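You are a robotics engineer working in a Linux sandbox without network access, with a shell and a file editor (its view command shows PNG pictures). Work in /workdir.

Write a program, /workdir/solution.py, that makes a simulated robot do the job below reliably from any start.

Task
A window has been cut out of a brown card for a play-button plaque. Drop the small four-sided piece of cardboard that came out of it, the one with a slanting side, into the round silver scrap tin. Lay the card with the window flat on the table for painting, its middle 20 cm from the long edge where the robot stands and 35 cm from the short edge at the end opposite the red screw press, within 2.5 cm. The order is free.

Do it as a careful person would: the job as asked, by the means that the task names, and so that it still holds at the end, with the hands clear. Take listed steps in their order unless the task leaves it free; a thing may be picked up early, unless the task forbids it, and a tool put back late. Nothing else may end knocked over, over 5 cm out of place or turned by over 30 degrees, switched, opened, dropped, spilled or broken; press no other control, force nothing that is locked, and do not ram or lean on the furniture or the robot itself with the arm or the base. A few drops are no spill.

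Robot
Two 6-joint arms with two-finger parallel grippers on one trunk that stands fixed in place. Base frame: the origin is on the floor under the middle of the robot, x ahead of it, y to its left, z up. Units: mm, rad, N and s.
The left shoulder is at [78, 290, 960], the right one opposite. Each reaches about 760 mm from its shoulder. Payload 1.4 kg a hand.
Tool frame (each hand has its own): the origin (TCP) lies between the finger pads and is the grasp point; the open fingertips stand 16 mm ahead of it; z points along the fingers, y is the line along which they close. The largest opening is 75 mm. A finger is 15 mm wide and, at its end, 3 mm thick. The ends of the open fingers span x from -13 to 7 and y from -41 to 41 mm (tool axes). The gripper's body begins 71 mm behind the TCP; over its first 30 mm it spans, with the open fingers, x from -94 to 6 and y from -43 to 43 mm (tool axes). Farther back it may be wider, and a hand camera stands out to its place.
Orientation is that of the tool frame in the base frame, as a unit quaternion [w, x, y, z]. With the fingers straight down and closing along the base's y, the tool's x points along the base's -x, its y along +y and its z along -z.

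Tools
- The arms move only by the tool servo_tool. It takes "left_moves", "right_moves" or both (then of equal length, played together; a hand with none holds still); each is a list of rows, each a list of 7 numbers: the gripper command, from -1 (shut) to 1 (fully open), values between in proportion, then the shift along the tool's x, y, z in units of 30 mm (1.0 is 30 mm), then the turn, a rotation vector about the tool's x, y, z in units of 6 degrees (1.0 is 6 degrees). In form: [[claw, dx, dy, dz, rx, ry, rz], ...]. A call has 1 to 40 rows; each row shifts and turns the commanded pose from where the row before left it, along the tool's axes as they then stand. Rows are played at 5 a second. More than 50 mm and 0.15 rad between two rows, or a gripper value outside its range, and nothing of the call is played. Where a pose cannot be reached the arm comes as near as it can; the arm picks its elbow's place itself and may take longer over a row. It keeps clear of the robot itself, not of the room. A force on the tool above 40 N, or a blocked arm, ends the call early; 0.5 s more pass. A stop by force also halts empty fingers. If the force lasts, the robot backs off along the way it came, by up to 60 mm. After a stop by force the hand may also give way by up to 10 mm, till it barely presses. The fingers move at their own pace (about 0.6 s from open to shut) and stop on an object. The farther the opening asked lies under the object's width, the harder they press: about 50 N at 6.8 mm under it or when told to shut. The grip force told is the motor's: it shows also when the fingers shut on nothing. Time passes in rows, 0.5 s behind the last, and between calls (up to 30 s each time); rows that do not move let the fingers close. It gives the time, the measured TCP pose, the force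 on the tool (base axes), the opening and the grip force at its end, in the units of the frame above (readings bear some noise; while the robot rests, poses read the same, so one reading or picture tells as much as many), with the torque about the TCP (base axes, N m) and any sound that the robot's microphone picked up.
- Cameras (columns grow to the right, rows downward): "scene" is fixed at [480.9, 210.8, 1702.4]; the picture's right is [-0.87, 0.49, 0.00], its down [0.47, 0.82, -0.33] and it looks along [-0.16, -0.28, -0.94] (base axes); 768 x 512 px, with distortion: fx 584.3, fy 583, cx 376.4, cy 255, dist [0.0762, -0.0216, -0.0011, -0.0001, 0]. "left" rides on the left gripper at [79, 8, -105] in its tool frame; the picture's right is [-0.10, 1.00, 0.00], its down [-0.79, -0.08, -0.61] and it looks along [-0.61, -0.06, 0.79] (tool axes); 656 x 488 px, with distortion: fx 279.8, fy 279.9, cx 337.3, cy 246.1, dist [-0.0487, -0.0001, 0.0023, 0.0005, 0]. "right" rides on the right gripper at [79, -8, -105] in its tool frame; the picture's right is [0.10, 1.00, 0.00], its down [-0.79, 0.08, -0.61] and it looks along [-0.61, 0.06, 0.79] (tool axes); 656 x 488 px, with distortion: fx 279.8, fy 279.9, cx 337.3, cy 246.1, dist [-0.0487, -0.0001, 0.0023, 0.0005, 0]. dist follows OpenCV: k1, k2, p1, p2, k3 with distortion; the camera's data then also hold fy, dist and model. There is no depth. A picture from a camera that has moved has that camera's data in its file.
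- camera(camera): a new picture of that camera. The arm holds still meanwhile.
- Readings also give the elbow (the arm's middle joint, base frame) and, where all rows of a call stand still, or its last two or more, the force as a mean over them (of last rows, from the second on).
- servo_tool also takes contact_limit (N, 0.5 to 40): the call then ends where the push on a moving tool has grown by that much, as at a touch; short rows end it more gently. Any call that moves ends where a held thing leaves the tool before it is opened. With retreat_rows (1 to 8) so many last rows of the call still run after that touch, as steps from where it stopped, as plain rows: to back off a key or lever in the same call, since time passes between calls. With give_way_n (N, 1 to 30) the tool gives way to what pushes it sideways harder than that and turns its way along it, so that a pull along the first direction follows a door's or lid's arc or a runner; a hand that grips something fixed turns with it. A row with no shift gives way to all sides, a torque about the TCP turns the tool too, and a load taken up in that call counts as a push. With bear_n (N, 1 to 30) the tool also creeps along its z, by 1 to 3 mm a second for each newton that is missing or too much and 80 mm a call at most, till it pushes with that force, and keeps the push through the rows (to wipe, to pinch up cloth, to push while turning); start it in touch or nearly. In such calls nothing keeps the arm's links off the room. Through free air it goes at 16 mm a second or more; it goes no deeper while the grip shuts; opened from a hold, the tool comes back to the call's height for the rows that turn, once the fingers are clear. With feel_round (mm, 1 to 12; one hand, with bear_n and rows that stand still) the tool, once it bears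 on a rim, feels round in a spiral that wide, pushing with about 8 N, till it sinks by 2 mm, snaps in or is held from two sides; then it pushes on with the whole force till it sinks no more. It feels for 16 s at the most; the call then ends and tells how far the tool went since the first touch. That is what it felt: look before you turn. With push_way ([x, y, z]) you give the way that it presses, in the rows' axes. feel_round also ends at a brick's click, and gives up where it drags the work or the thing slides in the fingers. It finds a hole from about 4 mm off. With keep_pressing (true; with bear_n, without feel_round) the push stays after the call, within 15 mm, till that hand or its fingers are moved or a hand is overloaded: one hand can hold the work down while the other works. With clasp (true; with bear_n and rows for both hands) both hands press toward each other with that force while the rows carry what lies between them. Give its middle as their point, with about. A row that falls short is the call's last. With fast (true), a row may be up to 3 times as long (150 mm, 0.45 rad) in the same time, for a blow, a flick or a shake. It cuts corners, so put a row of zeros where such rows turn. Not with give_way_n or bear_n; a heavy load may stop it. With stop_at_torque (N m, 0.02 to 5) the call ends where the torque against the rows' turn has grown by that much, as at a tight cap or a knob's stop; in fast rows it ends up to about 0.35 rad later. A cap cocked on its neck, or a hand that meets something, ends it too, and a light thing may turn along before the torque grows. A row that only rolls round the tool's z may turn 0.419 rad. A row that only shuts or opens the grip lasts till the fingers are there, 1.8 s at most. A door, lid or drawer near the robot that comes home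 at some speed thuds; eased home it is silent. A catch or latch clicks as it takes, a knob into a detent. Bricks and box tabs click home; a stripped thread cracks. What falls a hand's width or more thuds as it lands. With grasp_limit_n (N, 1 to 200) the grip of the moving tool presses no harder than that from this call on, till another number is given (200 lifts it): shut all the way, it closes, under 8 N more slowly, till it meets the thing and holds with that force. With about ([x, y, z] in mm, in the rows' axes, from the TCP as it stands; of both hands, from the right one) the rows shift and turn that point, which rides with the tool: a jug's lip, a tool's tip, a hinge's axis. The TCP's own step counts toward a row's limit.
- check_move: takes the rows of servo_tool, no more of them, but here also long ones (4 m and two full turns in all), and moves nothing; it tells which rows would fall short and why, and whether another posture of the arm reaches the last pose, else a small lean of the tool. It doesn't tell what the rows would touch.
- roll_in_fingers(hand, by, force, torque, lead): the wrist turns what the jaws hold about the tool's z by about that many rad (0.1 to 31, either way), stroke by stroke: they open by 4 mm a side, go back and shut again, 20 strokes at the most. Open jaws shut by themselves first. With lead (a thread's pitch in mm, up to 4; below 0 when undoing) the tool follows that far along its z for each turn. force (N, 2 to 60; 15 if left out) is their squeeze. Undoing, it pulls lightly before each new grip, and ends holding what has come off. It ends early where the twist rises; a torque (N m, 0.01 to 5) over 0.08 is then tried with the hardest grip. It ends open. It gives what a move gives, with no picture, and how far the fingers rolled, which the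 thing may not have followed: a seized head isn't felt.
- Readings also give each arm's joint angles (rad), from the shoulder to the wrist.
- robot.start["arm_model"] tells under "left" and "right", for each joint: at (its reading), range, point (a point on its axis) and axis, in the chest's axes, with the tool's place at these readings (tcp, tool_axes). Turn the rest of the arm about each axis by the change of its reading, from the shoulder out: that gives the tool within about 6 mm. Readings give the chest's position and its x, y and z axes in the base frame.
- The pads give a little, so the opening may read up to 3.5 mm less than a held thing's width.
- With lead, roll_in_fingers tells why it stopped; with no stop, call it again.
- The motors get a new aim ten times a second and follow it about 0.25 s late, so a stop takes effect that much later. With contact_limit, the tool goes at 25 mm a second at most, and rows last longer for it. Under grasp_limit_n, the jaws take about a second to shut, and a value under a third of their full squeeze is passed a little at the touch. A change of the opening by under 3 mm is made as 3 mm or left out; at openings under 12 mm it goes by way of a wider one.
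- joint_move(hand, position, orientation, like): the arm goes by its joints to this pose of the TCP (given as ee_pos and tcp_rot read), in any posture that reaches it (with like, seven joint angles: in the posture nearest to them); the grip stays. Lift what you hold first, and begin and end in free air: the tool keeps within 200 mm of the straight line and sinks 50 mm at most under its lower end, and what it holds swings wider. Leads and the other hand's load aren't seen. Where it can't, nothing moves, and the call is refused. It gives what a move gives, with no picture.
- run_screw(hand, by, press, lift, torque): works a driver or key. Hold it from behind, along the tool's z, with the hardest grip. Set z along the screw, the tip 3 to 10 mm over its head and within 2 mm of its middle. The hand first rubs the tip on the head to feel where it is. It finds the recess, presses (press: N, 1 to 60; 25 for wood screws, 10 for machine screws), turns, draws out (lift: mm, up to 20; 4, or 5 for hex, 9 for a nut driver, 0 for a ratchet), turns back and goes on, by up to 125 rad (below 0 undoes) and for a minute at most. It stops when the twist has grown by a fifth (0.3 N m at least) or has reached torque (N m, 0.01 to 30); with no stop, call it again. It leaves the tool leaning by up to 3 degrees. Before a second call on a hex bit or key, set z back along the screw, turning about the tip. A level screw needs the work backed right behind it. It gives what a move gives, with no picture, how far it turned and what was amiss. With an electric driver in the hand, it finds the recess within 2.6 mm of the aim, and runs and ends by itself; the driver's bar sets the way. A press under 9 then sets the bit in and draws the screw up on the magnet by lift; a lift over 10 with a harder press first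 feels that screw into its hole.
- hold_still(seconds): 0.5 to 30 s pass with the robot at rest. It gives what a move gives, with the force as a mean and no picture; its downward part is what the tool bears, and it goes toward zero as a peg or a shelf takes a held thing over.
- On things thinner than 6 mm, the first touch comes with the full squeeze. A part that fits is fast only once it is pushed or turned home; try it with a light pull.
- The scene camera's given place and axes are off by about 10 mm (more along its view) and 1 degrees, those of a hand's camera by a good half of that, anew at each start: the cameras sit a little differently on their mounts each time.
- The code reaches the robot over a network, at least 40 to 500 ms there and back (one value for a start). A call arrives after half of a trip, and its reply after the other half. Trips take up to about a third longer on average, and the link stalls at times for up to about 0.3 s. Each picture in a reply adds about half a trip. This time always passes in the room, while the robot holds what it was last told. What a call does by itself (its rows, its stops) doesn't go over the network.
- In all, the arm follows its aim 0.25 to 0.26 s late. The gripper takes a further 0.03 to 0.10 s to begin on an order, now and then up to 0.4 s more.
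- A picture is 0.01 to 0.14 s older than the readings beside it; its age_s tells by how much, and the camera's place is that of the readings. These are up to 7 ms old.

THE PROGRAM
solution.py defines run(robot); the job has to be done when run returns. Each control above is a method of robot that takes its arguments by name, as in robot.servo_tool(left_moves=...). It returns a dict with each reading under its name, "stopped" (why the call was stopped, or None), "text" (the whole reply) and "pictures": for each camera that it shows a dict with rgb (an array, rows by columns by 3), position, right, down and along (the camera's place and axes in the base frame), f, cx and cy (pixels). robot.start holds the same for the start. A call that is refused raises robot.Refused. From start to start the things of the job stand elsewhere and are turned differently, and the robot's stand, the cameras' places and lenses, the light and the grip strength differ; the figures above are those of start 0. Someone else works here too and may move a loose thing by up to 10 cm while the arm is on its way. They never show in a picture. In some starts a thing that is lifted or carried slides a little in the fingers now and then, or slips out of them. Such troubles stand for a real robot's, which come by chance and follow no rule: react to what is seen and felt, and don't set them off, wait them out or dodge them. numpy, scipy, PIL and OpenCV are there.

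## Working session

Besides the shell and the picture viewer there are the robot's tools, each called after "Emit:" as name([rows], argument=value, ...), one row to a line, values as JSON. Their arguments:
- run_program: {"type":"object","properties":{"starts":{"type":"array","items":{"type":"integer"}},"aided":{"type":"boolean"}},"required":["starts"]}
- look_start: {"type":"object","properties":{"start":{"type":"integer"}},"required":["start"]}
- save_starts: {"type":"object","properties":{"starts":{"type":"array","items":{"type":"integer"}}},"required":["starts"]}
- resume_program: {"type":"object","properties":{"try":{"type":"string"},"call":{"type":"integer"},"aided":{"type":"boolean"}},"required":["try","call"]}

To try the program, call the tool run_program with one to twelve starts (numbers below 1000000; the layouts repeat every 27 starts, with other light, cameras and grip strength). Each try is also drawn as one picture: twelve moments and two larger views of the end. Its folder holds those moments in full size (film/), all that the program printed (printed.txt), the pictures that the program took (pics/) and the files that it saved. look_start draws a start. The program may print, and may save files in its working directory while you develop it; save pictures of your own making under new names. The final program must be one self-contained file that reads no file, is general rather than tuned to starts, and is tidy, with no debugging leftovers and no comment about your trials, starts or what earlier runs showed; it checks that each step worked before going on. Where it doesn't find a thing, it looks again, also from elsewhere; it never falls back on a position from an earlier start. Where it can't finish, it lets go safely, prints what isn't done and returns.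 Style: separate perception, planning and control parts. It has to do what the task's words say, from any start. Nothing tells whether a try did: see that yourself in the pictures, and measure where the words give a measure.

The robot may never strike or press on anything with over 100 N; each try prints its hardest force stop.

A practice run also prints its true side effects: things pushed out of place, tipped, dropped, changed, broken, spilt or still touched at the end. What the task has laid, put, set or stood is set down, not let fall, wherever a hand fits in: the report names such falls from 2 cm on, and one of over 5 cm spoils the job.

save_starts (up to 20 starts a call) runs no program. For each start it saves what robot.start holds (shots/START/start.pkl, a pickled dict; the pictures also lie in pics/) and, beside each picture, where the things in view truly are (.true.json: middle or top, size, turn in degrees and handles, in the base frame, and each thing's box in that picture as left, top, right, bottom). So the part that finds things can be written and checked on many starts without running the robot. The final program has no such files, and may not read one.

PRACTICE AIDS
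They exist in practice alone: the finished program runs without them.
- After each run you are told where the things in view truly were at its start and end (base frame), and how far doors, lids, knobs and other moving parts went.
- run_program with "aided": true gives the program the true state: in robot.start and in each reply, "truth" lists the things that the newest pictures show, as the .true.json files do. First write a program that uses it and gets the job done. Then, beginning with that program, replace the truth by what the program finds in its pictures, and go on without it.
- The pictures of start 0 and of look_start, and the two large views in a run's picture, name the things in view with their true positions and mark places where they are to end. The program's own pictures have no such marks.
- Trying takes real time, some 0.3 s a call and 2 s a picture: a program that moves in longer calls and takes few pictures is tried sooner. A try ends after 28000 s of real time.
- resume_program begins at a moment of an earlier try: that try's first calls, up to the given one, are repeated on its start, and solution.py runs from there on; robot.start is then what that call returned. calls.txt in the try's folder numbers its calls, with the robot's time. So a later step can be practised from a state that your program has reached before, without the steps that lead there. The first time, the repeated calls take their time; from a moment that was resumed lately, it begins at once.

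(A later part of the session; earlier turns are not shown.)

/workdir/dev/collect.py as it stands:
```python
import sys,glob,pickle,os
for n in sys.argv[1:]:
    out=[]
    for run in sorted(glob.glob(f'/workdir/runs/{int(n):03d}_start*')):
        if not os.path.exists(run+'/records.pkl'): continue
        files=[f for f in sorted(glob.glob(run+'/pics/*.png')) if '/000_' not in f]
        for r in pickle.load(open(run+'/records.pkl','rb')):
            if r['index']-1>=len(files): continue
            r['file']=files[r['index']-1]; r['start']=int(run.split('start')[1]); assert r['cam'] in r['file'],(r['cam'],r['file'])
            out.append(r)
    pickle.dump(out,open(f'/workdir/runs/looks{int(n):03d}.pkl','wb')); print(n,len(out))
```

Emit:
run_program(starts=[82,88,89,91,92,95,96,99,106,107], aided=true)

```text
start 82: the program ran to its end; ended at 105 s after 66 calls; force stops 0; side effects: none; picture: runs/023_start82/film.png
truly, at the start (base frame, mm): cardboard cut-out middle [474.0, -140.0, 761.0], turned -90.0 degrees; scrap tin middle [586.0, -192.0, 781.0], turned -109.0 degrees; window card middle [500.0, 170.0, 761.0], turned -90.0 degrees; front strip top [500.0, -450.0, 760.0], turned -90.0 degrees
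truly, at the end (base frame, mm): cardboard cut-out middle [582.0, -190.0, 780.0], turned -87.0 degrees; scrap tin middle [586.0, -192.0, 781.0], turned -109.0 degrees; window card middle [574.0, -3.0, 761.0], turned -89.0 degrees; front strip top [500.0, -450.0, 760.0], turned -90.0 degrees; cardboard offcut middle [603.0, -196.0, 765.0], turned -101.0 degrees; press-out ring middle [688.0, -640.0, 775.0], turned -90.0 degrees
truly, parts that move: board clip turns from 0 (shut) to 28 (open) degrees: -0 at the start, -0 to -0 on the way, -0 at the end
TEST slip {'n': 2, 'done': True, 'at': 2, 'share': 0.841420308626366} [ 552. -186.  861.]
Setback: the cut-out slipped out of the fingers
Done: the cut-out is in the tin and the card lies at its place.

start 88: the program ran to its end; ended at 439 s after 301 calls; force stops 0; side effects: none; picture: runs/023_start88/film.png
truly, at the start (base frame, mm): cardboard cut-out middle [474.0, -90.0, 761.0], turned -90.0 degrees; scrap tin middle [581.0, -282.0, 781.0], turned -119.0 degrees; window card middle [500.0, 220.0, 761.0], turned -90.0 degrees; front strip top [500.0, -400.0, 760.0], turned -90.0 degrees; cardboard offcut middle [565.0, -274.0, 765.0], turned -123.0 degrees; cardboard offcut middle [581.0, -282.0, 765.0], turned -117.0 degrees; cardboard offcut middle [597.0, -289.0, 765.0], turned -111.0 degrees
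truly, at the end (base frame, mm): cardboard cut-out middle [551.0, -222.0, 761.0], turned -86.0 degrees; scrap tin middle [581.0, -282.0, 781.0], turned -119.0 degrees; window card middle [572.0, 49.0, 761.0], turned -89.0 degrees; front strip top [500.0, -400.0, 760.0], turned -90.0 degrees; cardboard offcut middle [565.0, -274.0, 765.0], turned -123.0 degrees; cardboard offcut middle [581.0, -282.0, 765.0], turned -117.0 degrees; cardboard offcut middle [597.0, -289.0, 765.0], turned -111.0 degrees; press-out ring middle [688.0, -590.0, 775.0], turned -90.0 degrees; sponge middle [700.0, 325.0, 776.0]
truly, parts that move: board clip turns from 0 (shut) to 28 (open) degrees: -0 at the start, -0 to -0 on the way, -0 at the end
TEST slip {'n': 2, 'done': True, 'at': 2, 'share': 0.7377639402659955} [ 530. -228.  861.]
Setback: the cut-out slipped out of the fingers
Setback: no grip on the cut-out is in reach
Setback: no grip on the cut-out is in reach
Setback: no grip on the cut-out is in reach
Setback: no grip on the cut-out is in reach
Setback: no grip on the cut-out is in reach
Setback: no grip on the cut-out is in reach
Setback: no grip on the cut-out is in reach
Not done: the cut-out is not in the tin (no grip on the cut-out is in reach).

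start 89: the program ran to its end; ended at 143 s after 107 calls; force stops 0; side effects: none; picture: runs/023_start89/film.png
truly, at the start (base frame, mm): cardboard cut-out middle [524.0, -40.0, 761.0], turned -90.0 degrees; scrap tin middle [583.0, -211.0, 781.0], turned 29.0 degrees; window card middle [550.0, 270.0, 761.0], turned -90.0 degrees; front strip top [550.0, -350.0, 760.0], turned -90.0 degrees
truly, at the end (base frame, mm): cardboard cut-out middle [586.0, -211.0, 781.0], turned 85.0 degrees; scrap tin middle [583.0, -211.0, 781.0], turned 29.0 degrees; window card middle [625.0, 105.0, 761.0], turned -88.0 degrees; front strip top [550.0, -350.0, 760.0], turned -90.0 degrees; cardboard offcut middle [593.0, -226.0, 765.0], turned 25.0 degrees; cardboard offcut middle [573.0, -197.0, 765.0], turned 37.0 degrees
truly, parts that move: board clip turns from 0 (shut) to 28 (open) degrees: -0 at the start, -0 to -0 on the way, -0 at the end
TEST slip {'n': 2, 'done': True, 'at': 2, 'share': 0.7015888726727084} [ 537. -191.  858.]
Setback: the cut-out slipped out of the fingers
Done: the cut-out is in the tin and the card lies at its place.

start 91: the program ran to its end; ended at 192 s after 112 calls; force stops 0; side effects: none; picture: runs/023_start91/film.png
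truly, at the start (base frame, mm): cardboard cut-out middle [424.0, -40.0, 761.0], turned -90.0 degrees; scrap tin middle [474.0, -206.0, 781.0], turned -134.0 degrees; window card middle [450.0, 270.0, 761.0], turned -90.0 degrees; front strip top [450.0, -350.0, 760.0], turned -90.0 degrees; cardboard offcut middle [460.0, -194.0, 765.0], turned -138.0 degrees; cardboard offcut middle [474.0, -206.0, 765.0], turned -132.0 degrees; cardboard offcut middle [488.0, -217.0, 765.0], turned -126.0 degrees
truly, at the end (base frame, mm): cardboard cut-out middle [480.0, -207.0, 781.0], turned -71.0 degrees; scrap tin middle [474.0, -206.0, 781.0], turned -134.0 degrees; window card middle [525.0, 88.0, 761.0], turned -89.0 degrees; front strip top [450.0, -350.0, 760.0], turned -90.0 degrees; press-out ring middle [638.0, -540.0, 775.0], turned -90.0 degrees; cardboard offcut middle [460.0, -194.0, 765.0], turned -138.0 degrees; sponge middle [650.0, 375.0, 776.0]
truly, parts that move: board clip turns from 0 (shut) to 28 (open) degrees: -0 at the start, -0 to -0 on the way, -0 at the end
TEST slip {'n': 2, 'done': True, 'at': 2, 'share': 0.6718552488692738} [ 443. -136.  866.]
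Setback: the cut-out slipped out of the fingers
Done: the cut-out is in the tin and the card lies at its place.

start 92: the program ran to its end; ended at 158 s after 121 calls; force stops 0; side effects: none; picture: runs/023_start92/film.png
truly, at the start (base frame, mm): cardboard cut-out middle [424.0, -90.0, 761.0], turned -90.0 degrees; scrap tin middle [520.0, -63.0, 781.0], turned -105.0 degrees; window card middle [450.0, 220.0, 761.0], turned -90.0 degrees; front strip top [450.0, -400.0, 760.0], turned -90.0 degrees; cardboard offcut middle [502.0, -59.0, 765.0], turned -109.0 degrees; cardboard offcut middle [520.0, -63.0, 765.0], turned -103.0 degrees; cardboard offcut middle [538.0, -66.0, 765.0], turned -97.0 degrees; sponge middle [650.0, 325.0, 776.0]; face card middle [695.0, 75.0, 761.0], turned -96.0 degrees
truly, at the end (base frame, mm): cardboard cut-out middle [523.0, -61.0, 780.0], turned -51.0 degrees; scrap tin middle [520.0, -63.0, 781.0], turned -105.0 degrees; window card middle [521.0, 49.0, 761.0], turned -89.0 degrees; front strip top [450.0, -400.0, 760.0], turned -90.0 degrees; press-out ring middle [638.0, -590.0, 775.0], turned -90.0 degrees; sponge middle [650.0, 325.0, 776.0]
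truly, parts that move: board clip turns from 0 (shut) to 28 (open) degrees: -0 at the start, -0 to -0 on the way, -0 at the end
Setback: the cut-out did not stay where it was seen
TEST slip {'n': 2, 'done': True, 'at': 2, 'share': 0.6863804325454371} [ 490. -107.  859.]
Setback: the cut-out slipped out of the fingers
Done: the cut-out is in the tin and the card lies at its place.

start 95: the program ran to its end; ended at 87 s after 54 calls; force stops 0; side effects: none; picture: runs/023_start95/film.png
truly, at the start (base frame, mm): cardboard cut-out middle [524.0, -90.0, 761.0], turned -90.0 degrees; scrap tin middle [639.0, -90.0, 781.0], turned 162.0 degrees; window card middle [550.0, 220.0, 761.0], turned -90.0 degrees; front strip top [550.0, -400.0, 760.0], turned -90.0 degrees; cardboard offcut middle [635.0, -108.0, 765.0], turned 170.0 degrees; cardboard offcut middle [639.0, -90.0, 765.0], turned 164.0 degrees; cardboard offcut middle [644.0, -73.0, 765.0], turned 158.0 degrees
truly, at the end (base frame, mm): cardboard cut-out middle [638.0, -92.0, 780.0], turned -97.0 degrees; scrap tin middle [639.0, -90.0, 781.0], turned 162.0 degrees; window card middle [623.0, 49.0, 761.0], turned -89.0 degrees; front strip top [550.0, -400.0, 760.0], turned -90.0 degrees
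truly, parts that move: board clip turns from 0 (shut) to 28 (open) degrees: -0 at the start, -0 to -0 on the way, -0 at the end
TEST slip {'n': 2, 'done': True, 'at': 2, 'share': 0.7886220031040141} [ 606. -104.  859.]
Setback: the cut-out slipped out of the fingers
Done: the cut-out is in the tin and the card lies at its place.

start 96: the program ran to its end; ended at 95 s after 53 calls; force stops 0; side effects: none; picture: runs/023_start96/film.png
truly, at the start (base frame, mm): cardboard cut-out middle [524.0, -40.0, 761.0], turned -90.0 degrees; scrap tin middle [608.0, -37.0, 781.0], turned 76.0 degrees; window card middle [550.0, 270.0, 761.0], turned -90.0 degrees; front strip top [550.0, -350.0, 760.0], turned -90.0 degrees; cardboard offcut middle [590.0, -35.0, 765.0], turned 84.0 degrees; cardboard offcut middle [608.0, -38.0, 765.0], turned 78.0 degrees; cardboard offcut middle [626.0, -40.0, 765.0], turned 72.0 degrees
truly, at the end (base frame, mm): cardboard cut-out middle [602.0, -41.0, 786.0], turned -92.0 degrees; scrap tin middle [608.0, -37.0, 781.0], turned 76.0 degrees; window card middle [621.0, 99.0, 761.0], turned -90.0 degrees; front strip top [550.0, -350.0, 760.0], turned -90.0 degrees; press-out ring middle [738.0, -540.0, 775.0], turned -90.0 degrees
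truly, parts that move: board clip turns from 0 (shut) to 28 (open) degrees: -0 at the start, -0 to -0 on the way, -0 at the end
TEST slip {'n': 2, 'done': True, 'at': 2, 'share': 0.6751037246989435} [570. -47. 859.]
Setback: the cut-out slipped out of the fingers
Done: the cut-out is in the tin and the card lies at its place.

start 99: the program ran to its end; ended at 88 s after 58 calls; force stops 0; side effects: none; picture: runs/023_start99/film.png
truly, at the start (base frame, mm): cardboard cut-out middle [574.0, -40.0, 761.0], turned -90.0 degrees; scrap tin middle [654.0, -51.0, 781.0], turned -95.0 degrees; window card middle [600.0, 270.0, 761.0], turned -90.0 degrees; front strip top [600.0, -350.0, 760.0], turned -90.0 degrees; cardboard offcut middle [636.0, -51.0, 765.0], turned -99.0 degrees; cardboard offcut middle [654.0, -51.0, 765.0], turned -93.0 degrees
truly, at the end (base frame, mm): cardboard cut-out middle [640.0, -46.0, 804.0], turned -62.0 degrees; scrap tin middle [654.0, -51.0, 781.0], turned -95.0 degrees; window card middle [665.0, 98.0, 761.0], turned -89.0 degrees; front strip top [600.0, -350.0, 760.0], turned -90.0 degrees
truly, parts that move: board clip turns from 0 (shut) to 28 (open) degrees: -0 at the start, -0 to -0 on the way, -0 at the end
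TEST slip {'n': 2, 'done': True, 'at': 2, 'share': 0.6685584903633833} [627. -52. 875.]
Setback: the cut-out slipped out of the fingers
Done: the cut-out is in the tin and the card lies at its place.

start 106: the program ran to its end; ended at 112 s after 68 calls; force stops 0; side effects: none; picture: runs/023_start106/film.png
truly, at the start (base frame, mm): cardboard cut-out middle [574.0, -90.0, 761.0], turned -90.0 degrees; scrap tin middle [667.0, -117.0, 781.0], turned 123.0 degrees; window card middle [600.0, 220.0, 761.0], turned -90.0 degrees; front strip top [600.0, -400.0, 760.0], turned -90.0 degrees; cardboard offcut middle [653.0, -129.0, 765.0], turned 131.0 degrees; cardboard offcut middle [667.0, -118.0, 765.0], turned 125.0 degrees; cardboard offcut middle [682.0, -106.0, 765.0], turned 119.0 degrees
truly, at the end (base frame, mm): cardboard cut-out middle [667.0, -115.0, 782.0], turned -70.0 degrees; scrap tin middle [667.0, -117.0, 781.0], turned 123.0 degrees; window card middle [672.0, 53.0, 761.0], turned -90.0 degrees; front strip top [600.0, -400.0, 760.0], turned -90.0 degrees
truly, parts that move: board clip turns from 0 (shut) to 28 (open) degrees: -0 at the start, -0 to -0 on the way, -0 at the end
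TEST slip {'n': 2, 'done': True, 'at': 2, 'share': 0.8386797654026988} [ 648. -116.  883.]
Setback: the cut-out slipped out of the fingers
Done: the cut-out is in the tin and the card lies at its place.

start 107: the program ran to its end; ended at 412 s after 296 calls; force stops 0; side effects: none; picture: runs/023_start107/film.png
truly, at the start (base frame, mm): cardboard cut-out middle [474.0, -90.0, 761.0], turned -90.0 degrees; scrap tin middle [555.0, -284.0, 781.0], turned -61.0 degrees; window card middle [500.0, 220.0, 761.0], turned -90.0 degrees; front strip top [500.0, -400.0, 760.0], turned -90.0 degrees; cardboard offcut middle [540.0, -294.0, 765.0], turned -65.0 degrees; cardboard offcut middle [555.0, -284.0, 765.0], turned -59.0 degrees; cardboard offcut middle [569.0, -274.0, 765.0], turned -53.0 degrees
truly, at the end (base frame, mm): cardboard cut-out middle [542.0, -221.0, 761.0], turned -92.0 degrees; scrap tin middle [555.0, -284.0, 781.0], turned -61.0 degrees; window card middle [575.0, 46.0, 761.0], turned -89.0 degrees; front strip top [500.0, -400.0, 760.0], turned -90.0 degrees; cardboard offcut middle [540.0, -294.0, 765.0], turned -65.0 degrees; cardboard offcut middle [555.0, -284.0, 765.0], turned -59.0 degrees; cardboard offcut middle [569.0, -274.0, 765.0], turned -53.0 degrees; press-out ring middle [688.0, -590.0, 775.0], turned -90.0 degrees; sponge middle [700.0, 325.0, 776.0]
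truly, parts that move: board clip turns from 0 (shut) to 28 (open) degrees: -0 at the start, -0 to -0 on the way, -0 at the end
TEST slip {'n': 2, 'done': True, 'at': 2, 'share': 0.7357813187302467} [ 521. -222.  862.]
Setback: the cut-out slipped out of the fingers
Setback: no grip on the cut-out is in reach
Setback: no grip on the cut-out is in reach
Setback: no grip on the cut-out is in reach
Setback: no grip on the cut-out is in reach
Setback: no grip on the cut-out is in reach
Setback: no grip on the cut-out is in reach
Setback: no grip on the cut-out is in reach
Not done: the cut-out is not in the tin (no grip on the cut-out is in reach).
```

```bash
cd /workdir && python3 dev/collect.py 23; for s in 88 107; do echo == $s; sed -n '/TEST slip/,/no grip/p' runs/023_start$s/log.txt | grep -v "pic #\|settle" | cut -c1-150 | head -26; done; echo == 99; sed -n '/TEST slip/,/DBG look left/p' runs/023_start99/log.txt | cut -c1-150 | head -12
```

```text
23 342
== 88
TEST slip {'n': 2, 'done': True, 'at': 2, 'share': 0.7377639402659955} [ 530. -228.  861.]
   TRUE cardboard cut-out (551.0, -222.0, 761.0) -86.0 0 in tool [41.  6. 93.] tool tilt 36 opening 59.5
Setback: the cut-out slipped out of the fingers
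DBG look right {'cut-out': ([554.8, -222.4], 2.6, False)} tin [ 581.8 -283.5  804.4] z 759.9 [ 1.9  0.8 -1. ] True 
DBG overhang 0
DBG scrap 12.165525060596439
DBG look right {'cut-out': ([554.9, -224.4], 2.4, False)} tin [ 583.1 -285.1  803.8] z 760.6 [ 2.   0.8 -0.9] True 
DBG look right {'cut-out': ([553.7, -221.6], 2.7, False)} tin [ 581.1 -281.9  804.1] z 759.6 [ 1.9  0.7 -0.9] True 
DBG draw Grip(point=(-7.0, 3.0), across=np.float64(0.0), width=0.0, opening=14.0, pitch=np.float64(0.0), flipped=True) [-16.51215734  36.43279649]
DBG look right {'cut-out': ([549.0, -221.1], 2.4, False)} tin [ 577.8 -282.   803.5] z 759.7 [ 1.7  0.4 -0.9] True 
DBG look right {} tin [ 577.2 -282.2  803.4] z 759.7 [ 1.7  0.4 -0.9] True 
DBG look right {'cut-out': ([554.0, -222.8], 2.4, False)} tin [ 580.7 -283.3  804.9] z 760.5 [ 1.7  0.4 -0.9] True 
DBG draw Grip(point=(-7.0, 3.0), across=np.float64(0.0), width=0.0, opening=14.0, pitch=np.float64(0.0), flipped=True) [-16.12882359  36.60411247]
DBG look right {'cut-out': ([549.6, -220.4], 2.6, False)} tin [ 578.2 -281.3  803.8] z 760.2 [ 1.6  0.1 -0.9] True 
DBG look right {} tin [ 577.4 -281.8  803.1] z 760.2 [ 1.6  0.1 -0.9] True 
DBG look right {'cut-out': ([554.5, -222.4], 2.5, False)} tin [ 581.  -282.9  805.7] z 761.3 [ 1.6  0.2 -0.9] True 
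DBG draw Grip(point=(-7.0, 3.0), across=np.float64(0.0), width=0.0, opening=14.0, pitch=np.float64(0.0), flipped=True) [-16.0591997   36.63471175]
DBG look right {'cut-out': ([549.6, -220.0], 2.6, False)} tin [ 578.2 -281.   803.6] z 760.5 [ 1.4 -0.1 -0.9] True 
DBG look right {} tin [ 577.7 -281.5  803.2] z 760.5 [ 1.4 -0.1 -0.9] True 
DBG look right {'cut-out': ([554.5, -222.1], 2.4, False)} tin [ 580.9 -282.7  805.1] z 760.6 [ 1.5  0.1 -0.9] True 
Setback: no grip on the cut-out is in reach
== 107
TEST slip {'n': 2, 'done': True, 'at': 2, 'share': 0.7357813187302467} [ 521. -222.  862.]
   TRUE cardboard cut-out (542.0, -221.0, 761.0) -92.0 0 in tool [49.  0. 91.] tool tilt 40 opening 59.6
Setback: the cut-out slipped out of the fingers
DBG look right {'cut-out': ([549.2, -220.4], -1.2, False)} tin [ 562.3 -283.3  804.5] z 761.8 [ 4.  -0.4  2.6] True 
DBG overhang 0
DBG scrap 13.416407864998739
DBG look right {'cut-out': ([544.0, -221.9], -1.7, False)} tin [ 558.1 -284.6  803.8] z 762.8 [ 4.  -0.4  2.6] True 
DBG look right {'cut-out': ([545.2, -216.8], -1.4, False)} tin [ 558.6 -279.7  804.2] z 761.9 [ 3.8 -0.4  2.6] True 
DBG draw Grip(point=(-7.0, 3.0), across=np.float64(0.0), width=0.0, opening=14.0, pitch=np.float64(0.0), flipped=True) [-8.28927655 39.1316738 ]
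DBG look right {'cut-out': ([547.1, -212.7], -1.4, False)} tin [ 560.1 -275.4  806.1] z 763.1 [ 3.7 -0.6  2.7] True 
DBG look right {} tin None z 763.1 [ 3.7 -0.6  2.7] True 
DBG look right {'cut-out': ([547.8, -218.7], -1.6, False)} tin [ 560.4 -281.7  805.4] z 762.7 [ 3.5 -0.4  2.6] True 
DBG draw Grip(point=(-7.0, 3.0), across=np.float64(0.0), width=0.0, opening=14.0, pitch=np.float64(0.0), flipped=True) [-7.87985218 39.21616924]
DBG look right {'cut-out': ([547.7, -212.9], -1.3, False)} tin [ 560.5 -275.5  806.6] z 763.5 [ 3.5 -0.5  2.6] True 
DBG look right {} tin None z 763.5 [ 3.5 -0.5  2.6] True 
DBG look right {'cut-out': ([548.4, -218.3], -1.7, False)} tin [ 561.  -281.4  805.3] z 762.6 [ 3.6 -0.4  2.6] True 
DBG draw Grip(point=(-7.0, 3.0), across=np.float64(0.0), width=0.0, opening=14.0, pitch=np.float64(0.0), flipped=True) [-7.83930212 39.22429531]
DBG look right {'cut-out': ([547.0, -213.0], -1.3, False)} tin [ 559.9 -275.6  806.3] z 763.3 [ 3.5 -0.6  2.6] True 
DBG look right {} tin None z 763.3 [ 3.5 -0.6  2.6] True 
DBG look right {'cut-out': ([548.0, -218.3], -1.7, False)} tin [ 560.7 -281.3  805.7] z 763.0 [ 3.6 -0.5  2.6] True 
Setback: no grip on the cut-out is in reach
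== 99
TEST slip {'n': 2, 'done': True, 'at': 2, 'share': 0.6685584903633833} [627. -52. 875.]
   TRUE cardboard cut-out (640.0, -46.0, 804.0) -62.0 0 in tool [ 40. -20.  57.] tool tilt 24 opening 59.5
Setback: the cut-out slipped out of the fingers
   pic #9 call 30 right
DBG look right {} tin [659.4 -48.4 814.3] z 765.3 [ 4.5  0.8 -0.1] True 
DBG overhang 6
DBG scrap 46.17358552246078
DBG scrap 46.17358552246078
   pic #10 call 33 left
DBG look left {'card': ([600.7, 270.2], -0.2, False)} tin [650.2 -50.7 808.4] z 764.5 [ 4.2 -2.1 -0.1] True 
```

```bash
cd /workdir && wc -l src/*.py && cat dev/build.sh && cat src/a_head.py
```

```text
  180 src/a_head.py
  549 src/b_perception.py
  222 src/c_planning.py
  150 src/d_control.py
  424 src/e_job.py
 1525 total
cd /workdir; cat src/a_head.py src/b_perception.py src/c_planning.py src/d_control.py src/e_job.py dev/z_debug.py > solution.py; python3 -c "import solution"
"""Drop the cardboard cut-out into the scrap tin and lay the window card at its place.

Parts: things and geometry, perception, planning, control, the job.
Units are mm, rad, N and s; places are in the robot's base frame.
"""
from dataclasses import dataclass, replace
from functools import cached_property

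import cv2
import numpy as np
from scipy import ndimage
from scipy.optimize import least_squares
from scipy.spatial.transform import Rotation

# ======================================================================================
# The things of the job and the hand
# ======================================================================================

# Outlines about each thing's middle: outer ones run anticlockwise, the window clockwise.
CUT_OUT = [np.array([[-29.5, -24.7], [2.2, -24.7], [8.8, -13.0], [24.3, 10.4],
                     [29.4, 23.7], [-28.0, 24.7]])]
WINDOW_CARD = [np.array([[-54.0, -36.2], [54.0, -35.7], [54.3, 34.4], [-54.2, 36.3]]),
               np.array([[-36.8, 23.7], [19.2, 22.6], [14.8, 10.4], [-0.9, -13.3],
                         [-7.5, -24.6], [-38.4, -24.5]])]
SHAPES = {"cut-out": CUT_OUT, "card": WINDOW_CARD}
THICKNESS = 2.6
TIN_RADIUS, TIN_WALL, TIN_HEIGHT, TIN_TAPER = 38.0, 2.0, 42.0, 4.0
BROADER_THAN_OFFCUTS = 19.0

FROM_LONG_EDGE, FROM_SHORT_EDGE, TOLERANCE = 200.0, 350.0, 25.0

FULL_OPENING = 75.0
TIP = np.array([0.0, 0.0, 16.0])              # between the fingertips, tool frame
TIP_CORNER = np.array([5.3, 39.5, 16.0])      # of an open finger, as its camera sees it
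BODY_POINTS = np.array([[x, y, z] for x in (-94, 6) for y in (-43, 43) for z in (-71, -101)], float)
CAMERA_POINTS = np.array([[x, y, z] for x in (60, 80, 100) for y in (-25, 0, 25)
                          for z in (-92, -110, -128)], float)
HOVER = 68.0                                  # fingertips over the table, clear of the tin
OVER_TIN = 50.0                               # above the dropping pose for the look at the tin
RELEASE = 8.0                                 # opening beyond a thing's width that lets it go
CARRY = 11.0                                  # the card over the table on its way
DRAW = 40.0                                   # how far a cut-out beside the tin is drawn from it
PINCH_FORCE = 8.0
SIDES = {"left": 1.0, "right": -1.0}
UP = np.array([0.0, 0.0, 1.0])
deg = np.radians


# ======================================================================================
# Geometry
# ======================================================================================

def turn(rotvec):
    return cv2.Rodrigues(np.array(rotvec, float))[0]


def rotvec_of(matrix):
    return Rotation.from_matrix(matrix).as_rotvec()


def turn2(angle):
    c, s = np.cos(angle), np.sin(angle)
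    return np.array([[c, -s], [s, c]])


def heading(vector):
    return np.arctan2(vector[1], vector[0])


def wrap(angle):
    return (angle + np.pi) % (2 * np.pi) - np.pi


def norm(vector):
    return np.linalg.norm(vector, axis=-1)


@dataclass
class Pose:
    R: np.ndarray
    p: np.ndarray

    def __matmul__(self, other):
        return Pose(self.R @ other.R, self.R @ other.p + self.p)

    def inverse(self):
        return Pose(self.R.T, -self.R.T @ self.p)

    def apply(self, points):
        return points @ self.R.T + self.p

    def shifted(self, shift):
        return Pose(self.R, self.p + shift)


def turn_about(point, rotvec):
    R = turn(rotvec)
    return Pose(R, point - R @ point)


def sides_of(loops):
    """Start and end points of all sides of these polygons."""
    return np.vstack(loops), np.vstack([np.roll(loop, -1, axis=0) for loop in loops])


def offsets_from_sides(points, starts, ends):
    """Signed distance of each point from the nearest of these 2-d segments."""
    length = norm(ends - starts)
    way = (ends - starts) / length[:, None]
    d = points[:, None] - starts[None]
    along = (d * way).sum(axis=2)
    across = d[..., 0] * way[:, 1] - d[..., 1] * way[:, 0]
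    distance = np.hypot(across, np.maximum(0.0, np.maximum(-along, along - length)))
    nearest = np.arange(len(points)), distance.argmin(axis=1)
    return np.copysign(distance[nearest], across[nearest])


def distance_outside(points, loops):
    """Distance of each point from these polygons; below zero within them."""
    starts, ends = sides_of(loops)
    winding = wrap(heading((ends[None] - points[:, None]).T) - heading((starts[None] - points[:, None]).T))
    return abs(offsets_from_sides(points, starts, ends)) * np.where(winding.sum(axis=0) > np.pi, -1.0, 1.0)


def hull_area(points):
    return max(cv2.contourArea(cv2.convexHull(points.astype(np.float32))), 1e-6)


def square_grid(reach, step):
    return np.stack(np.meshgrid(*[np.arange(-reach, reach + step / 2, step)] * 2, indexing="ij"), axis=-1)


def points_round(loop, step):
    return np.vstack([np.linspace(a, b, max(1, int(norm(b - a) / step)), endpoint=False)
                      for a, b in zip(*sides_of([loop]))])


def finger_points(opening):
    """For each finger, points all over it, in the tool frame."""
    points = []
    for back in np.r_[0.0:60.0:4.0, 60.0:120.0:10.0]:
        far = np.interp(back, [0, 26, 38, 46, 54, 60], [-7, -32, -47, -61, -83, -94])
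        thick = np.interp(back, [0, 18, 70], [3, 7, 26])
        points += [[x, y, TIP[2] - back] for x in np.linspace(far, 7.0, int((7 - far) / 5) + 1)
                   for y in (opening / 2, opening / 2 + thick)]
    return np.array(points), np.array(points) * [1.0, -1.0, 1.0]


def hand_points(opening):
    return np.vstack([*finger_points(opening), CAMERA_POINTS])


@dataclass
class Flat:
    """A piece of cardboard lying on the table."""
    shape: list
    xy: np.ndarray
    yaw: float
    mirrored: bool = False

    def place(self, local):
        return (np.asarray(local) * [1.0, -1.0 if self.mirrored else 1.0]) @ turn2(self.yaw).T + self.xy

    def loops(self):
        return [self.place(loop[::-1] if self.mirrored else loop) for loop in self.shape]

    def outline(self, table_z):
        return np.insert(self.loops()[0], 2, table_z + THICKNESS / 2, axis=1)


@dataclass
class Edge:
    """An edge of the table top: the line inward . xy = offset."""
    inward: np.ndarray
    offset: float

    def distance(self, xy):
        return xy @ self.inward - self.offset
```

```bash
cd /workdir && cat src/e_job.py
```

```text
# ======================================================================================
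# The job
# ======================================================================================

# Each: how far from the card the camera aims toward the short edge and toward the robot,
# its distance, and the hand's least pitch.
SURVEY_VIEWS = [(110.0, 0.0, 430.0, deg(25)), (20.0, 70.0, 430.0, deg(25)), (150.0, 0.0, 400.0, deg(10)),
                (0.0, 0.0, 430.0, deg(25)), (20.0, 130.0, 400.0, deg(15)), (60.0, 0.0, 380.0, deg(5))]


class Setback(Exception):
    """A step has not worked; the part of the job that it belongs to is begun anew."""


@dataclass
class Look:
    view: View
    flats: dict
    tin: np.ndarray

    def shows(self, name):
        return self.tin is not None if name == "tin" else name in self.flats

    def shows_cut_out_in_tin(self):
        print("DBG scrap", self.shows("tin") and broadest_scrap(self.view, self.tin))
        return (self.shows("tin") and not self.shows("cut-out")
                and broadest_scrap(self.view, self.tin) > BROADER_THAN_OFFCUTS)


class Job:
    def __init__(self, robot):
        self.robot = robot
        self.arms = [Arm(robot, side) for side in SIDES]
        self.safe_z = min(arm.read.p[2] for arm in self.arms) - 15.0
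        self.table_z = None
        self.places = {}            # where each thing was last seen, by any camera
        self.flats = {}             # how each flat thing then lay
        self.tin = None             # where a hand's camera, which is truer, last saw the tin
        self.long_edge = None       # as the scene camera sees it
        self.press_way = None
        self.cut_out_taken = False

    # ------------------------------------------------------------------------- looking

    def note(self, flats, tin):
        self.flats.update(flats)
        self.places.update({name: flat.xy for name, flat in flats.items()})
        if tin is not None:
            self.places["tin"] = tin[:2]

    def look_from_above(self):
        """Takes the hands aside and notes what the scene camera shows."""
        self.park_all()
        view = View(self.robot.camera(camera="scene")["pictures"]["scene"])
        sightings = find_flats(view, SHAPES, self.table_z, deg(0.6), 40.0)
        for sighting in sightings.values():
            self.table_z = self.table_z or sighting.table_z
            self.long_edge = self.long_edge or table_edges(view, sighting.flat, sighting.table_z)[0]
        tin = None if self.table_z is None else find_tin(view, self.table_z, 15.0)
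        flats = {name: sighting.flat for name, sighting in sightings.items()}
        self.note(flats, tin)
        print("DBG scene", {k: v.round().tolist() for k, v in self.places.items()}, list(sightings), tin is not None, self.table_z, self.long_edge, record(view, self.table_z))
        return Look(view, flats, tin)

    def look(self, arm, names=tuple(SHAPES)):
        """Notes what the hand's camera shows; flats in view also tell how the hand truly leans."""
        view = arm.picture()
        arm.table_z = arm.table_z or self.table_z
        sightings = find_flats(view, names, arm.table_z, arm.lean_sd, arm.height_sd)
        flats = self.level(arm, view, sightings) if sightings else {}
        tin = None if arm.table_z is None else find_tin(view, arm.table_z, arm.height_sd)
        self.note(flats, tin)
        if tin is not None:
            self.tin = tin[:2]
        print("DBG look", arm.side, {k: (f.xy.round(1).tolist(), round(float(np.degrees(f.yaw)), 1), f.mirrored) for k, f in flats.items()}, "tin", None if tin is None else tin.round(1), "z", arm.table_z and round(arm.table_z, 1), np.degrees(arm.chain.wrist_errors).round(1), arm.mount_known, record(view, arm.table_z, arm))
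        return Look(view, flats, tin)

    def level(self, arm, view, sightings):
        """Corrects the arm and the view by these sightings; gives the flats as they then lie."""
        first = next(iter(sightings.values()))
        lean, table_z, yaw = first.lean, first.table_z, 0.0
        view.pose = turn_about(view.pose.p, lean) @ view.pose
        if self.long_edge and not arm.yaw_known:
            edge = table_edges(view, first.flat, table_z)[0]
            if edge and abs(wrap(heading(self.long_edge.inward) - heading(edge.inward))) < deg(12):
                yaw, arm.yaw_known = wrap(heading(self.long_edge.inward) - heading(edge.inward)), True
        tool = arm.tool
        arm.learn_turn(rotvec_of(turn(UP * yaw) @ turn(lean)))
        camera = Pose(turn(UP * yaw) @ turn(lean) @ tool.R, tool.p) @ arm.mount
        change, view.pose = camera @ view.pose.inverse(), camera
        arm.table_z, arm.lean_sd, arm.height_sd = table_z + change.p[2], deg(0.5), 4.0
        self.table_z = self.table_z or arm.table_z
        return {name: replace(s.flat, xy=change.apply(np.r_[s.flat.xy, table_z])[:2], yaw=s.flat.yaw + yaw)
                for name, s in sightings.items()}

    def look_at(self, arm, xy, distance, least_pitch=0.0):
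        table_z = arm.table_z or self.table_z
        pose = viewing_pose(arm.chain, arm.mount, np.r_[xy, table_z], distance, least_pitch)
        if pose is None:
            return Look(None, {}, None)
        if arm.load is None:
            arm.asked_opening = FULL_OPENING
        arm.move(pose, 15.0 if arm.load else 30.0)
        self.check_load(arm)
        return self.look(arm, () if arm.load else tuple(SHAPES))

    def spot(self, arm, name, distance):
        """Looks at a thing where it was last seen and, if it isn't there, round about that place."""
        place = self.places[name]
        for shift, distance in (((0.0, 0.0), distance), ((80.0, 0.0), 340.0), ((-60.0, 40.0), 340.0)):
            look = self.look_at(arm, place + shift, distance)
            if look.shows(name):
                return look
            arm.doubt()
        del self.places[name]
        raise Setback(f"the {name} was not where it had been seen")

    def park(self, arm, yaw=deg(45)):
        """Takes the hand up and aside, where its camera looks along the table."""
        if arm.table_z is not None:
            arm.rise(arm.table_z + TIN_HEIGHT + 50.0)
        sign = SIDES[arm.side]
        arm.asked_opening = FULL_OPENING
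        pose = Pose(orientation(sign * yaw, deg(70)), np.array([350.0, sign * 470.0, self.safe_z]))
        if norm(arm.read.p - pose.p) > 20.0 or norm(rotvec_of(pose.R.T @ arm.tool.R)) > deg(5):
            arm.move(pose, 40.0)

    def park_all(self, but=None):
        for arm in self.arms:
            if arm is not but:
                self.park(arm)

    def find_press(self):
        """Looks toward both ends of the table and notes the way to the red press."""
        for yaw in deg([45, 75, 15]):
            patches = [(0.0, 0.0)] * 2
            for arm in self.arms:
                self.park(arm, yaw)
                way, size = red_patch(arm.picture())
                if way[1] * SIDES[arm.side] > 0.3 * norm(way):
                    patches.append((size, SIDES[arm.side]))
            patches.sort(reverse=True)
            print("DBG press", patches)
            if patches[0][0] > max(6e-4, 2.5 * patches[1][0]):
                self.press_way = np.array([0.0, patches[0][1]])
                return
        raise Setback("the red press was not found")

    def place_of(self, name):
        """Where a thing was last seen. One that is lost is looked for from above,
        then with the hands' cameras along the table."""
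        if name not in self.places:
            self.look_from_above()
        for arm in self.arms:
            if name not in self.places:
                self.sweep(arm, name)
        if name not in self.places:
            raise Setback(f"the {name} was not found")
        return self.places[name]

    def sweep(self, arm, name):
        for x, y in ((330.0, 350.0), (330.0, 130.0), (460.0, 130.0), (460.0, 350.0)):
            arm.move(Pose(orientation(0.0, deg(15)), np.array([x, y * SIDES[arm.side], self.safe_z])))
            if self.look(arm).shows(name):
                break
        self.park(arm)

    def tin_for(self, arm):
        return None if self.tin is None else np.r_[self.tin, (arm.table_z or self.table_z) + TIN_HEIGHT]

    def take_arm(self, places, is_able=lambda arm: True):
        """Gives the able arm with the shortest way to the farthest of these places; parks the other."""
        arms = sorted(self.arms, key=lambda arm: max(norm(xy - arm.chain.shoulder) for xy in places))
        arm = next((arm for arm in arms if is_able(arm)), arms[0])
        self.park_all(but=arm)
        return arm

    # ------------------------------------------------------------------------ handling

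    def pinch(self, arm, name, flat, plan):
        """Brings the fingertips down on both sides of the flat and closes them lightly.

        Gives the grip, and the flat as it lay."""
        for _ in range(4):
            grip = plan(flat)
            if grip is None:
                raise Setback(f"no grip on the {name} is in reach")
            print("DBG", grip)
            arm.asked_opening = grip.opening
            flat, in_place = self.come_down(arm, name, grip, flat)
            if in_place:
                arm.set_fingers(0.0, grasp_limit_n=PINCH_FORCE)
                print("DBG closed", arm.opening)
                if not arm.holds(grip.width):
                    raise Setback(f"the fingers missed the {name}")
                squeezed = arm.tool.inverse().apply(np.r_[flat.place(grip.point), arm.table_z]) * [0.0, 1.0, 0.0]
                arm.load = Load(name, grip.width, arm.tool.inverse().apply(flat.outline(arm.table_z)) - squeezed, arm.tool)
                return grip, flat
            arm.rise(arm.table_z + TIP[2] + HOVER)
            if flat is None:
                break
        raise Setback(f"the {name} did not stay where it was seen")

    def come_down(self, arm, name, grip, flat):
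        """Lowers the open fingers by stages, looking at each. Gives the flat as last seen,
        and whether the fingertips stand on the table beside it."""
        for stage, slack in (("above", 25.0), ("near", 9.0), ("down", 5.0)):
            target = grip.pose(flat, arm.table_z)
            if stage != "down":
                arm.move(target.shifted(UP * HOVER), 25.0)
            if stage == "near":
                arm.move(target.shifted(UP * 7.0), 12.0)
            if stage != "above" and not arm.settle(target, 1.5, angle_within=deg(0.4)):
                return flat, False
            if stage == "down" and not arm.touch_down(target.p[2], 5.0):
                return flat, False
            flat = self.look(arm, [name]).flats.get(name)
            if flat is None:
                return None, False
            target, tool = grip.pose(flat, arm.table_z), arm.tool
            if (norm(target.p[:2] - tool.p[:2]) > slack or norm(rotvec_of(target.R.T @ tool.R)) > deg(slack)
                    or gap_to_tin(target.apply(hand_points(grip.opening)), self.tin_for(arm)) < 3.0):
                return flat, False
        return flat, True

    def check_load(self, arm):
        if arm.load and not arm.holds(arm.load.width):
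            name, arm.load = arm.load.name, None
            raise Setback(f"the {name} slipped out of the fingers")

    def let_go(self, arm):
        """Lays what the hand still holds back on the table, opens the fingers and takes the hand up."""
        if arm.load and arm.holds(arm.load.width):
            place = arm.load.origin
            if arm.read.p[2] > place.p[2] + 2 * CARRY:
                arm.rise(place.p[2] + TIN_HEIGHT + 30.0)
                arm.move(place.shifted(UP * (TIN_HEIGHT + 30.0)), 15.0)
                arm.move(place.shifted(UP * CARRY), 12.0)
            arm.touch_down(place.p[2], 12.0)
            self.places[arm.load.name] = arm.tool.apply(arm.load.outline).mean(axis=0)[:2]
        if arm.asked_opening == 0.0:
            arm.release(arm.opening + 2 * RELEASE)
        if arm.table_z is not None:
            arm.rise(arm.table_z + TIP[2] + HOVER)

    # ------------------------------------------------------------- the cut-out and the tin

    def scrap_cut_out(self):
        if self.cut_out_taken and self.see_it_into_tin(self.take_arm([self.place_of("tin")])):
            return

        def plan(arm, flat):
            return plan_grip(arm.chain, CUT_OUT_GRIPS, flat, arm.table_z or self.table_z, self.tin_for(arm))

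        arm = self.take_arm([self.place_of("cut-out"), self.place_of("tin")],
                            lambda arm: plan(arm, self.flats["cut-out"]))
        self.spot(arm, "tin", 330.0)
        flat = self.spot(arm, "cut-out", 260.0).flats["cut-out"]
        for _ in range(3):
            if plan(arm, flat):
                break
            self.draw_from_tin(arm, flat)
            flat = self.spot(arm, "cut-out", 260.0).flats["cut-out"]
        self.pinch(arm, "cut-out", flat, lambda flat: plan(arm, flat))
        self.cut_out_taken = True
        del self.places["cut-out"]
        self.drop_into_tin(arm)
        if not self.see_it_into_tin(arm):
            raise Setback("the cut-out was not seen in the tin")

    def draw_from_tin(self, arm, flat):
        """Sets the fingertips on a cut-out that lies too near the tin for a grip and draws it away."""
        plan = plan_draw(arm.chain, flat, arm.table_z, self.tin_for(arm), self.long_edge)
        if plan is None:
            raise Setback("no grip on the cut-out is in reach")
        touch, shift = plan
        print("DBG draw", touch, shift)
        arm.asked_opening = touch.opening
        if self.come_down(arm, "cut-out", touch, flat)[1]:
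            arm.shift(1.4 * np.r_[shift, 0.0], 5.0)      # the soft arm falls short
        arm.rise(arm.table_z + TIP[2] + HOVER)

    def see_it_into_tin(self, arm):
        """Whether the cut-out lies in the tin. If it has come to rest across the rim, it is pushed in."""
        for _ in range(3):
            look = self.spot(arm, "tin", 230.0)
            way = way_to_overhang(look.view, look.tin)
            if way is None:
                if not (look.shows("cut-out") or look.shows_cut_out_in_tin()):
                    look = self.look_from_above()       # seen edge-on, it is as narrow as an offcut
                return look.shows_cut_out_in_tin()
            self.push_off_rim(arm, look.tin, way)
        raise Setback("the cut-out lies across the tin's rim")

    def push_off_rim(self, arm, tin, way):
        plan = plan_push(arm.chain, tin, way)
        if plan is None:
            raise Setback("the cut-out on the tin's rim is out of reach")
        arm.asked_opening, start, end = plan
        print("DBG push", np.degrees(way), (start.p - tin).round(), (end.p - tin).round(), np.degrees(Rotation.from_matrix(start.R @ np.diag([-1.0, 1, -1])).as_euler("ZYX")).round())
        arm.move(start.shifted(UP * OVER_TIN), 25.0)
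        arm.move(start.shifted(UP * 7.0), 12.0)
        if arm.settle(start, 2.0, 2.0, deg(2)) and arm.glide(end, step=20.0):
            arm.settle(end, 2.0, 3.0, deg(2))
        arm.rise(start.p[2] + OVER_TIN)

    def drop_into_tin(self, arm):
        arm.rise(arm.table_z + TIN_HEIGHT + 40.0)
        self.check_load(arm)
        for earlier_dips in range(4):
            pose = plan_drop(arm.chain, arm.load.outline, arm.load.width, self.tin_for(arm))
            if pose is None:
                raise Setback("the tin is out of reach")
            print("DBG drop", (pose.p - self.tin_for(arm)).round(), np.degrees(Rotation.from_matrix(pose.R @ np.diag([-1.0, 1, -1])).as_euler("ZYX")).round(), "dip", round(self.tin_for(arm)[2] - pose.apply(arm.load.outline)[:, 2].min()), "r", norm(pose.apply(arm.load.outline)[:, :2] - self.tin).max().round(1))
            if self.dip_into_tin(arm, pose, last_look=earlier_dips < 2):
                arm.release(arm.load.width + RELEASE)
                arm.rise(arm.read.p[2] + 40.0)
                return
            arm.rise(pose.p[2] + OVER_TIN + 20.0)
            self.spot(arm, "tin", 300.0)
        raise Setback("the tin did not stay where it was seen")

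    def dip_into_tin(self, arm, pose, last_look):
        """Lowers the load into the tin's mouth by stages, steering by the rim. False if the tin is lost."""
        tin, load = self.tin_for(arm), arm.load
        arm.move(pose.shifted(UP * OVER_TIN), 15.0)
        for reach, height, height_within in ((36.0, OVER_TIN / 2, 6.0), (12.0, 0.0, 3.0)):
            self.check_load(arm)
            view = arm.picture()
            print("DBG dip", reach, record(view, arm.table_z, arm, tin, reach))
            tin = follow_tin(view, tin, reach)
            if tin is None:
                return False
            load.outline += load.sliding_way * slide_of(view, arm.tool.apply(load.outline), arm.tool.R @ load.sliding_way)
            pose = dropping_pose(pose.R, load.outline, load.width, tin)
            arm.glide(pose.shifted(UP * height))
            arm.settle(pose.shifted(UP * height), 2.0, height_within, deg(2))
        self.check_load(arm)
        return not last_look or shows_tin_wall(arm.picture(), tin)

    # ------------------------------------------------------------------------- the card

    def survey_card(self, arm):
        """The card and its goal, from one picture that shows the card and both edges."""
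        for aside, back, distance, pitch in SURVEY_VIEWS:
            look = self.look_at(arm, self.places["card"] - aside * self.press_way - [back, 0.0], distance, pitch)
            if look.shows("card"):
                card = look.flats["card"]
                long_edge, short_edge = table_edges(look.view, card, arm.table_z, self.press_way)
                if long_edge and short_edge:
                    print("DBG edges", aside, long_edge.distance(card.xy), short_edge.distance(card.xy), goal_between(long_edge, short_edge))
                    return card, goal_between(long_edge, short_edge)
            elif look.view is not None:
                self.spot(arm, "card", 280.0)
        raise Setback("the card and the table's edges were not seen together")

    def lay_card(self):
        if self.press_way is None:
            self.find_press()
        arm = self.take_arm([self.place_of("card") - 100.0 * self.press_way])
        card, goal = self.survey_card(arm)
        for _ in range(2):
            if norm(card.xy - goal) < TOLERANCE / 2:
                return
            self.carry_card(arm, card, goal)
            card, goal = self.survey_card(arm)
        if norm(card.xy - goal) > TOLERANCE - 5.0:
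            raise Setback(f"the card lies {norm(card.xy - goal):.0f} mm from its place")

    def carry_card(self, arm, surveyed, goal):
        def plan(card):
            drift = card.xy - surveyed.xy       # a small one is the survey's error, which the goal shares
            place = goal + drift if norm(drift) < 15.0 else goal
            return plan_lay(arm.chain, card, place, arm.table_z, self.tin_for(arm)) or (None, None)

        grip, card = self.pinch(arm, "card", surveyed, lambda card: plan(card)[0])
        laid = plan(card)[1]
        start = arm.tool
        target = grip.pose(laid, arm.table_z) @ grip.pose(card, arm.table_z).inverse() @ start
        print("DBG lay", np.degrees(laid.yaw - card.yaw))
        arm.rise(start.p[2] + CARRY)
        self.check_load(arm)
        arrived = arm.glide(target.shifted(UP * CARRY)) and arm.settle(target, 2.0, angle_within=deg(1))
        self.places["card"] = arm.tool.apply(arm.load.outline).mean(axis=0)[:2]
        self.check_load(arm)
        if not arrived:
            raise Setback("the hand did not get to the card's place")
        if not arm.touch_down(target.p[2], 12.0):
            raise Setback("the table was not felt under the card")
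        arm.release(grip.opening)
        arm.rise(target.p[2] + HOVER)

    # ---------------------------------------------------------------------------- in all

    def attempt(self, part, tries=8):
        """Does a part of the job, anew after each setback. Gives None, or what is amiss."""
        trouble = None
        for _ in range(tries):
            try:
                part()
                return None
            except (Setback, self.robot.Refused) as setback:
                trouble = str(setback)
                print("Setback:", trouble)
                for arm in self.arms:
                    self.let_go(arm)
                    arm.doubt()
        return trouble

    def run(self):
        self.attempt(self.find_press, tries=1)
        self.look_from_above()
        troubles = {"the cut-out is not in the tin": self.attempt(self.scrap_cut_out),
                    "the card is not at its place": self.attempt(self.lay_card)}
        self.park_all()
        for undone, trouble in troubles.items():
            if trouble:
                print(f"Not done: {undone} ({trouble}).")
        if not any(troubles.values()):
            print("Done: the cut-out is in the tin and the card lies at its place.")


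def run(robot):
    Job(robot).run()
```

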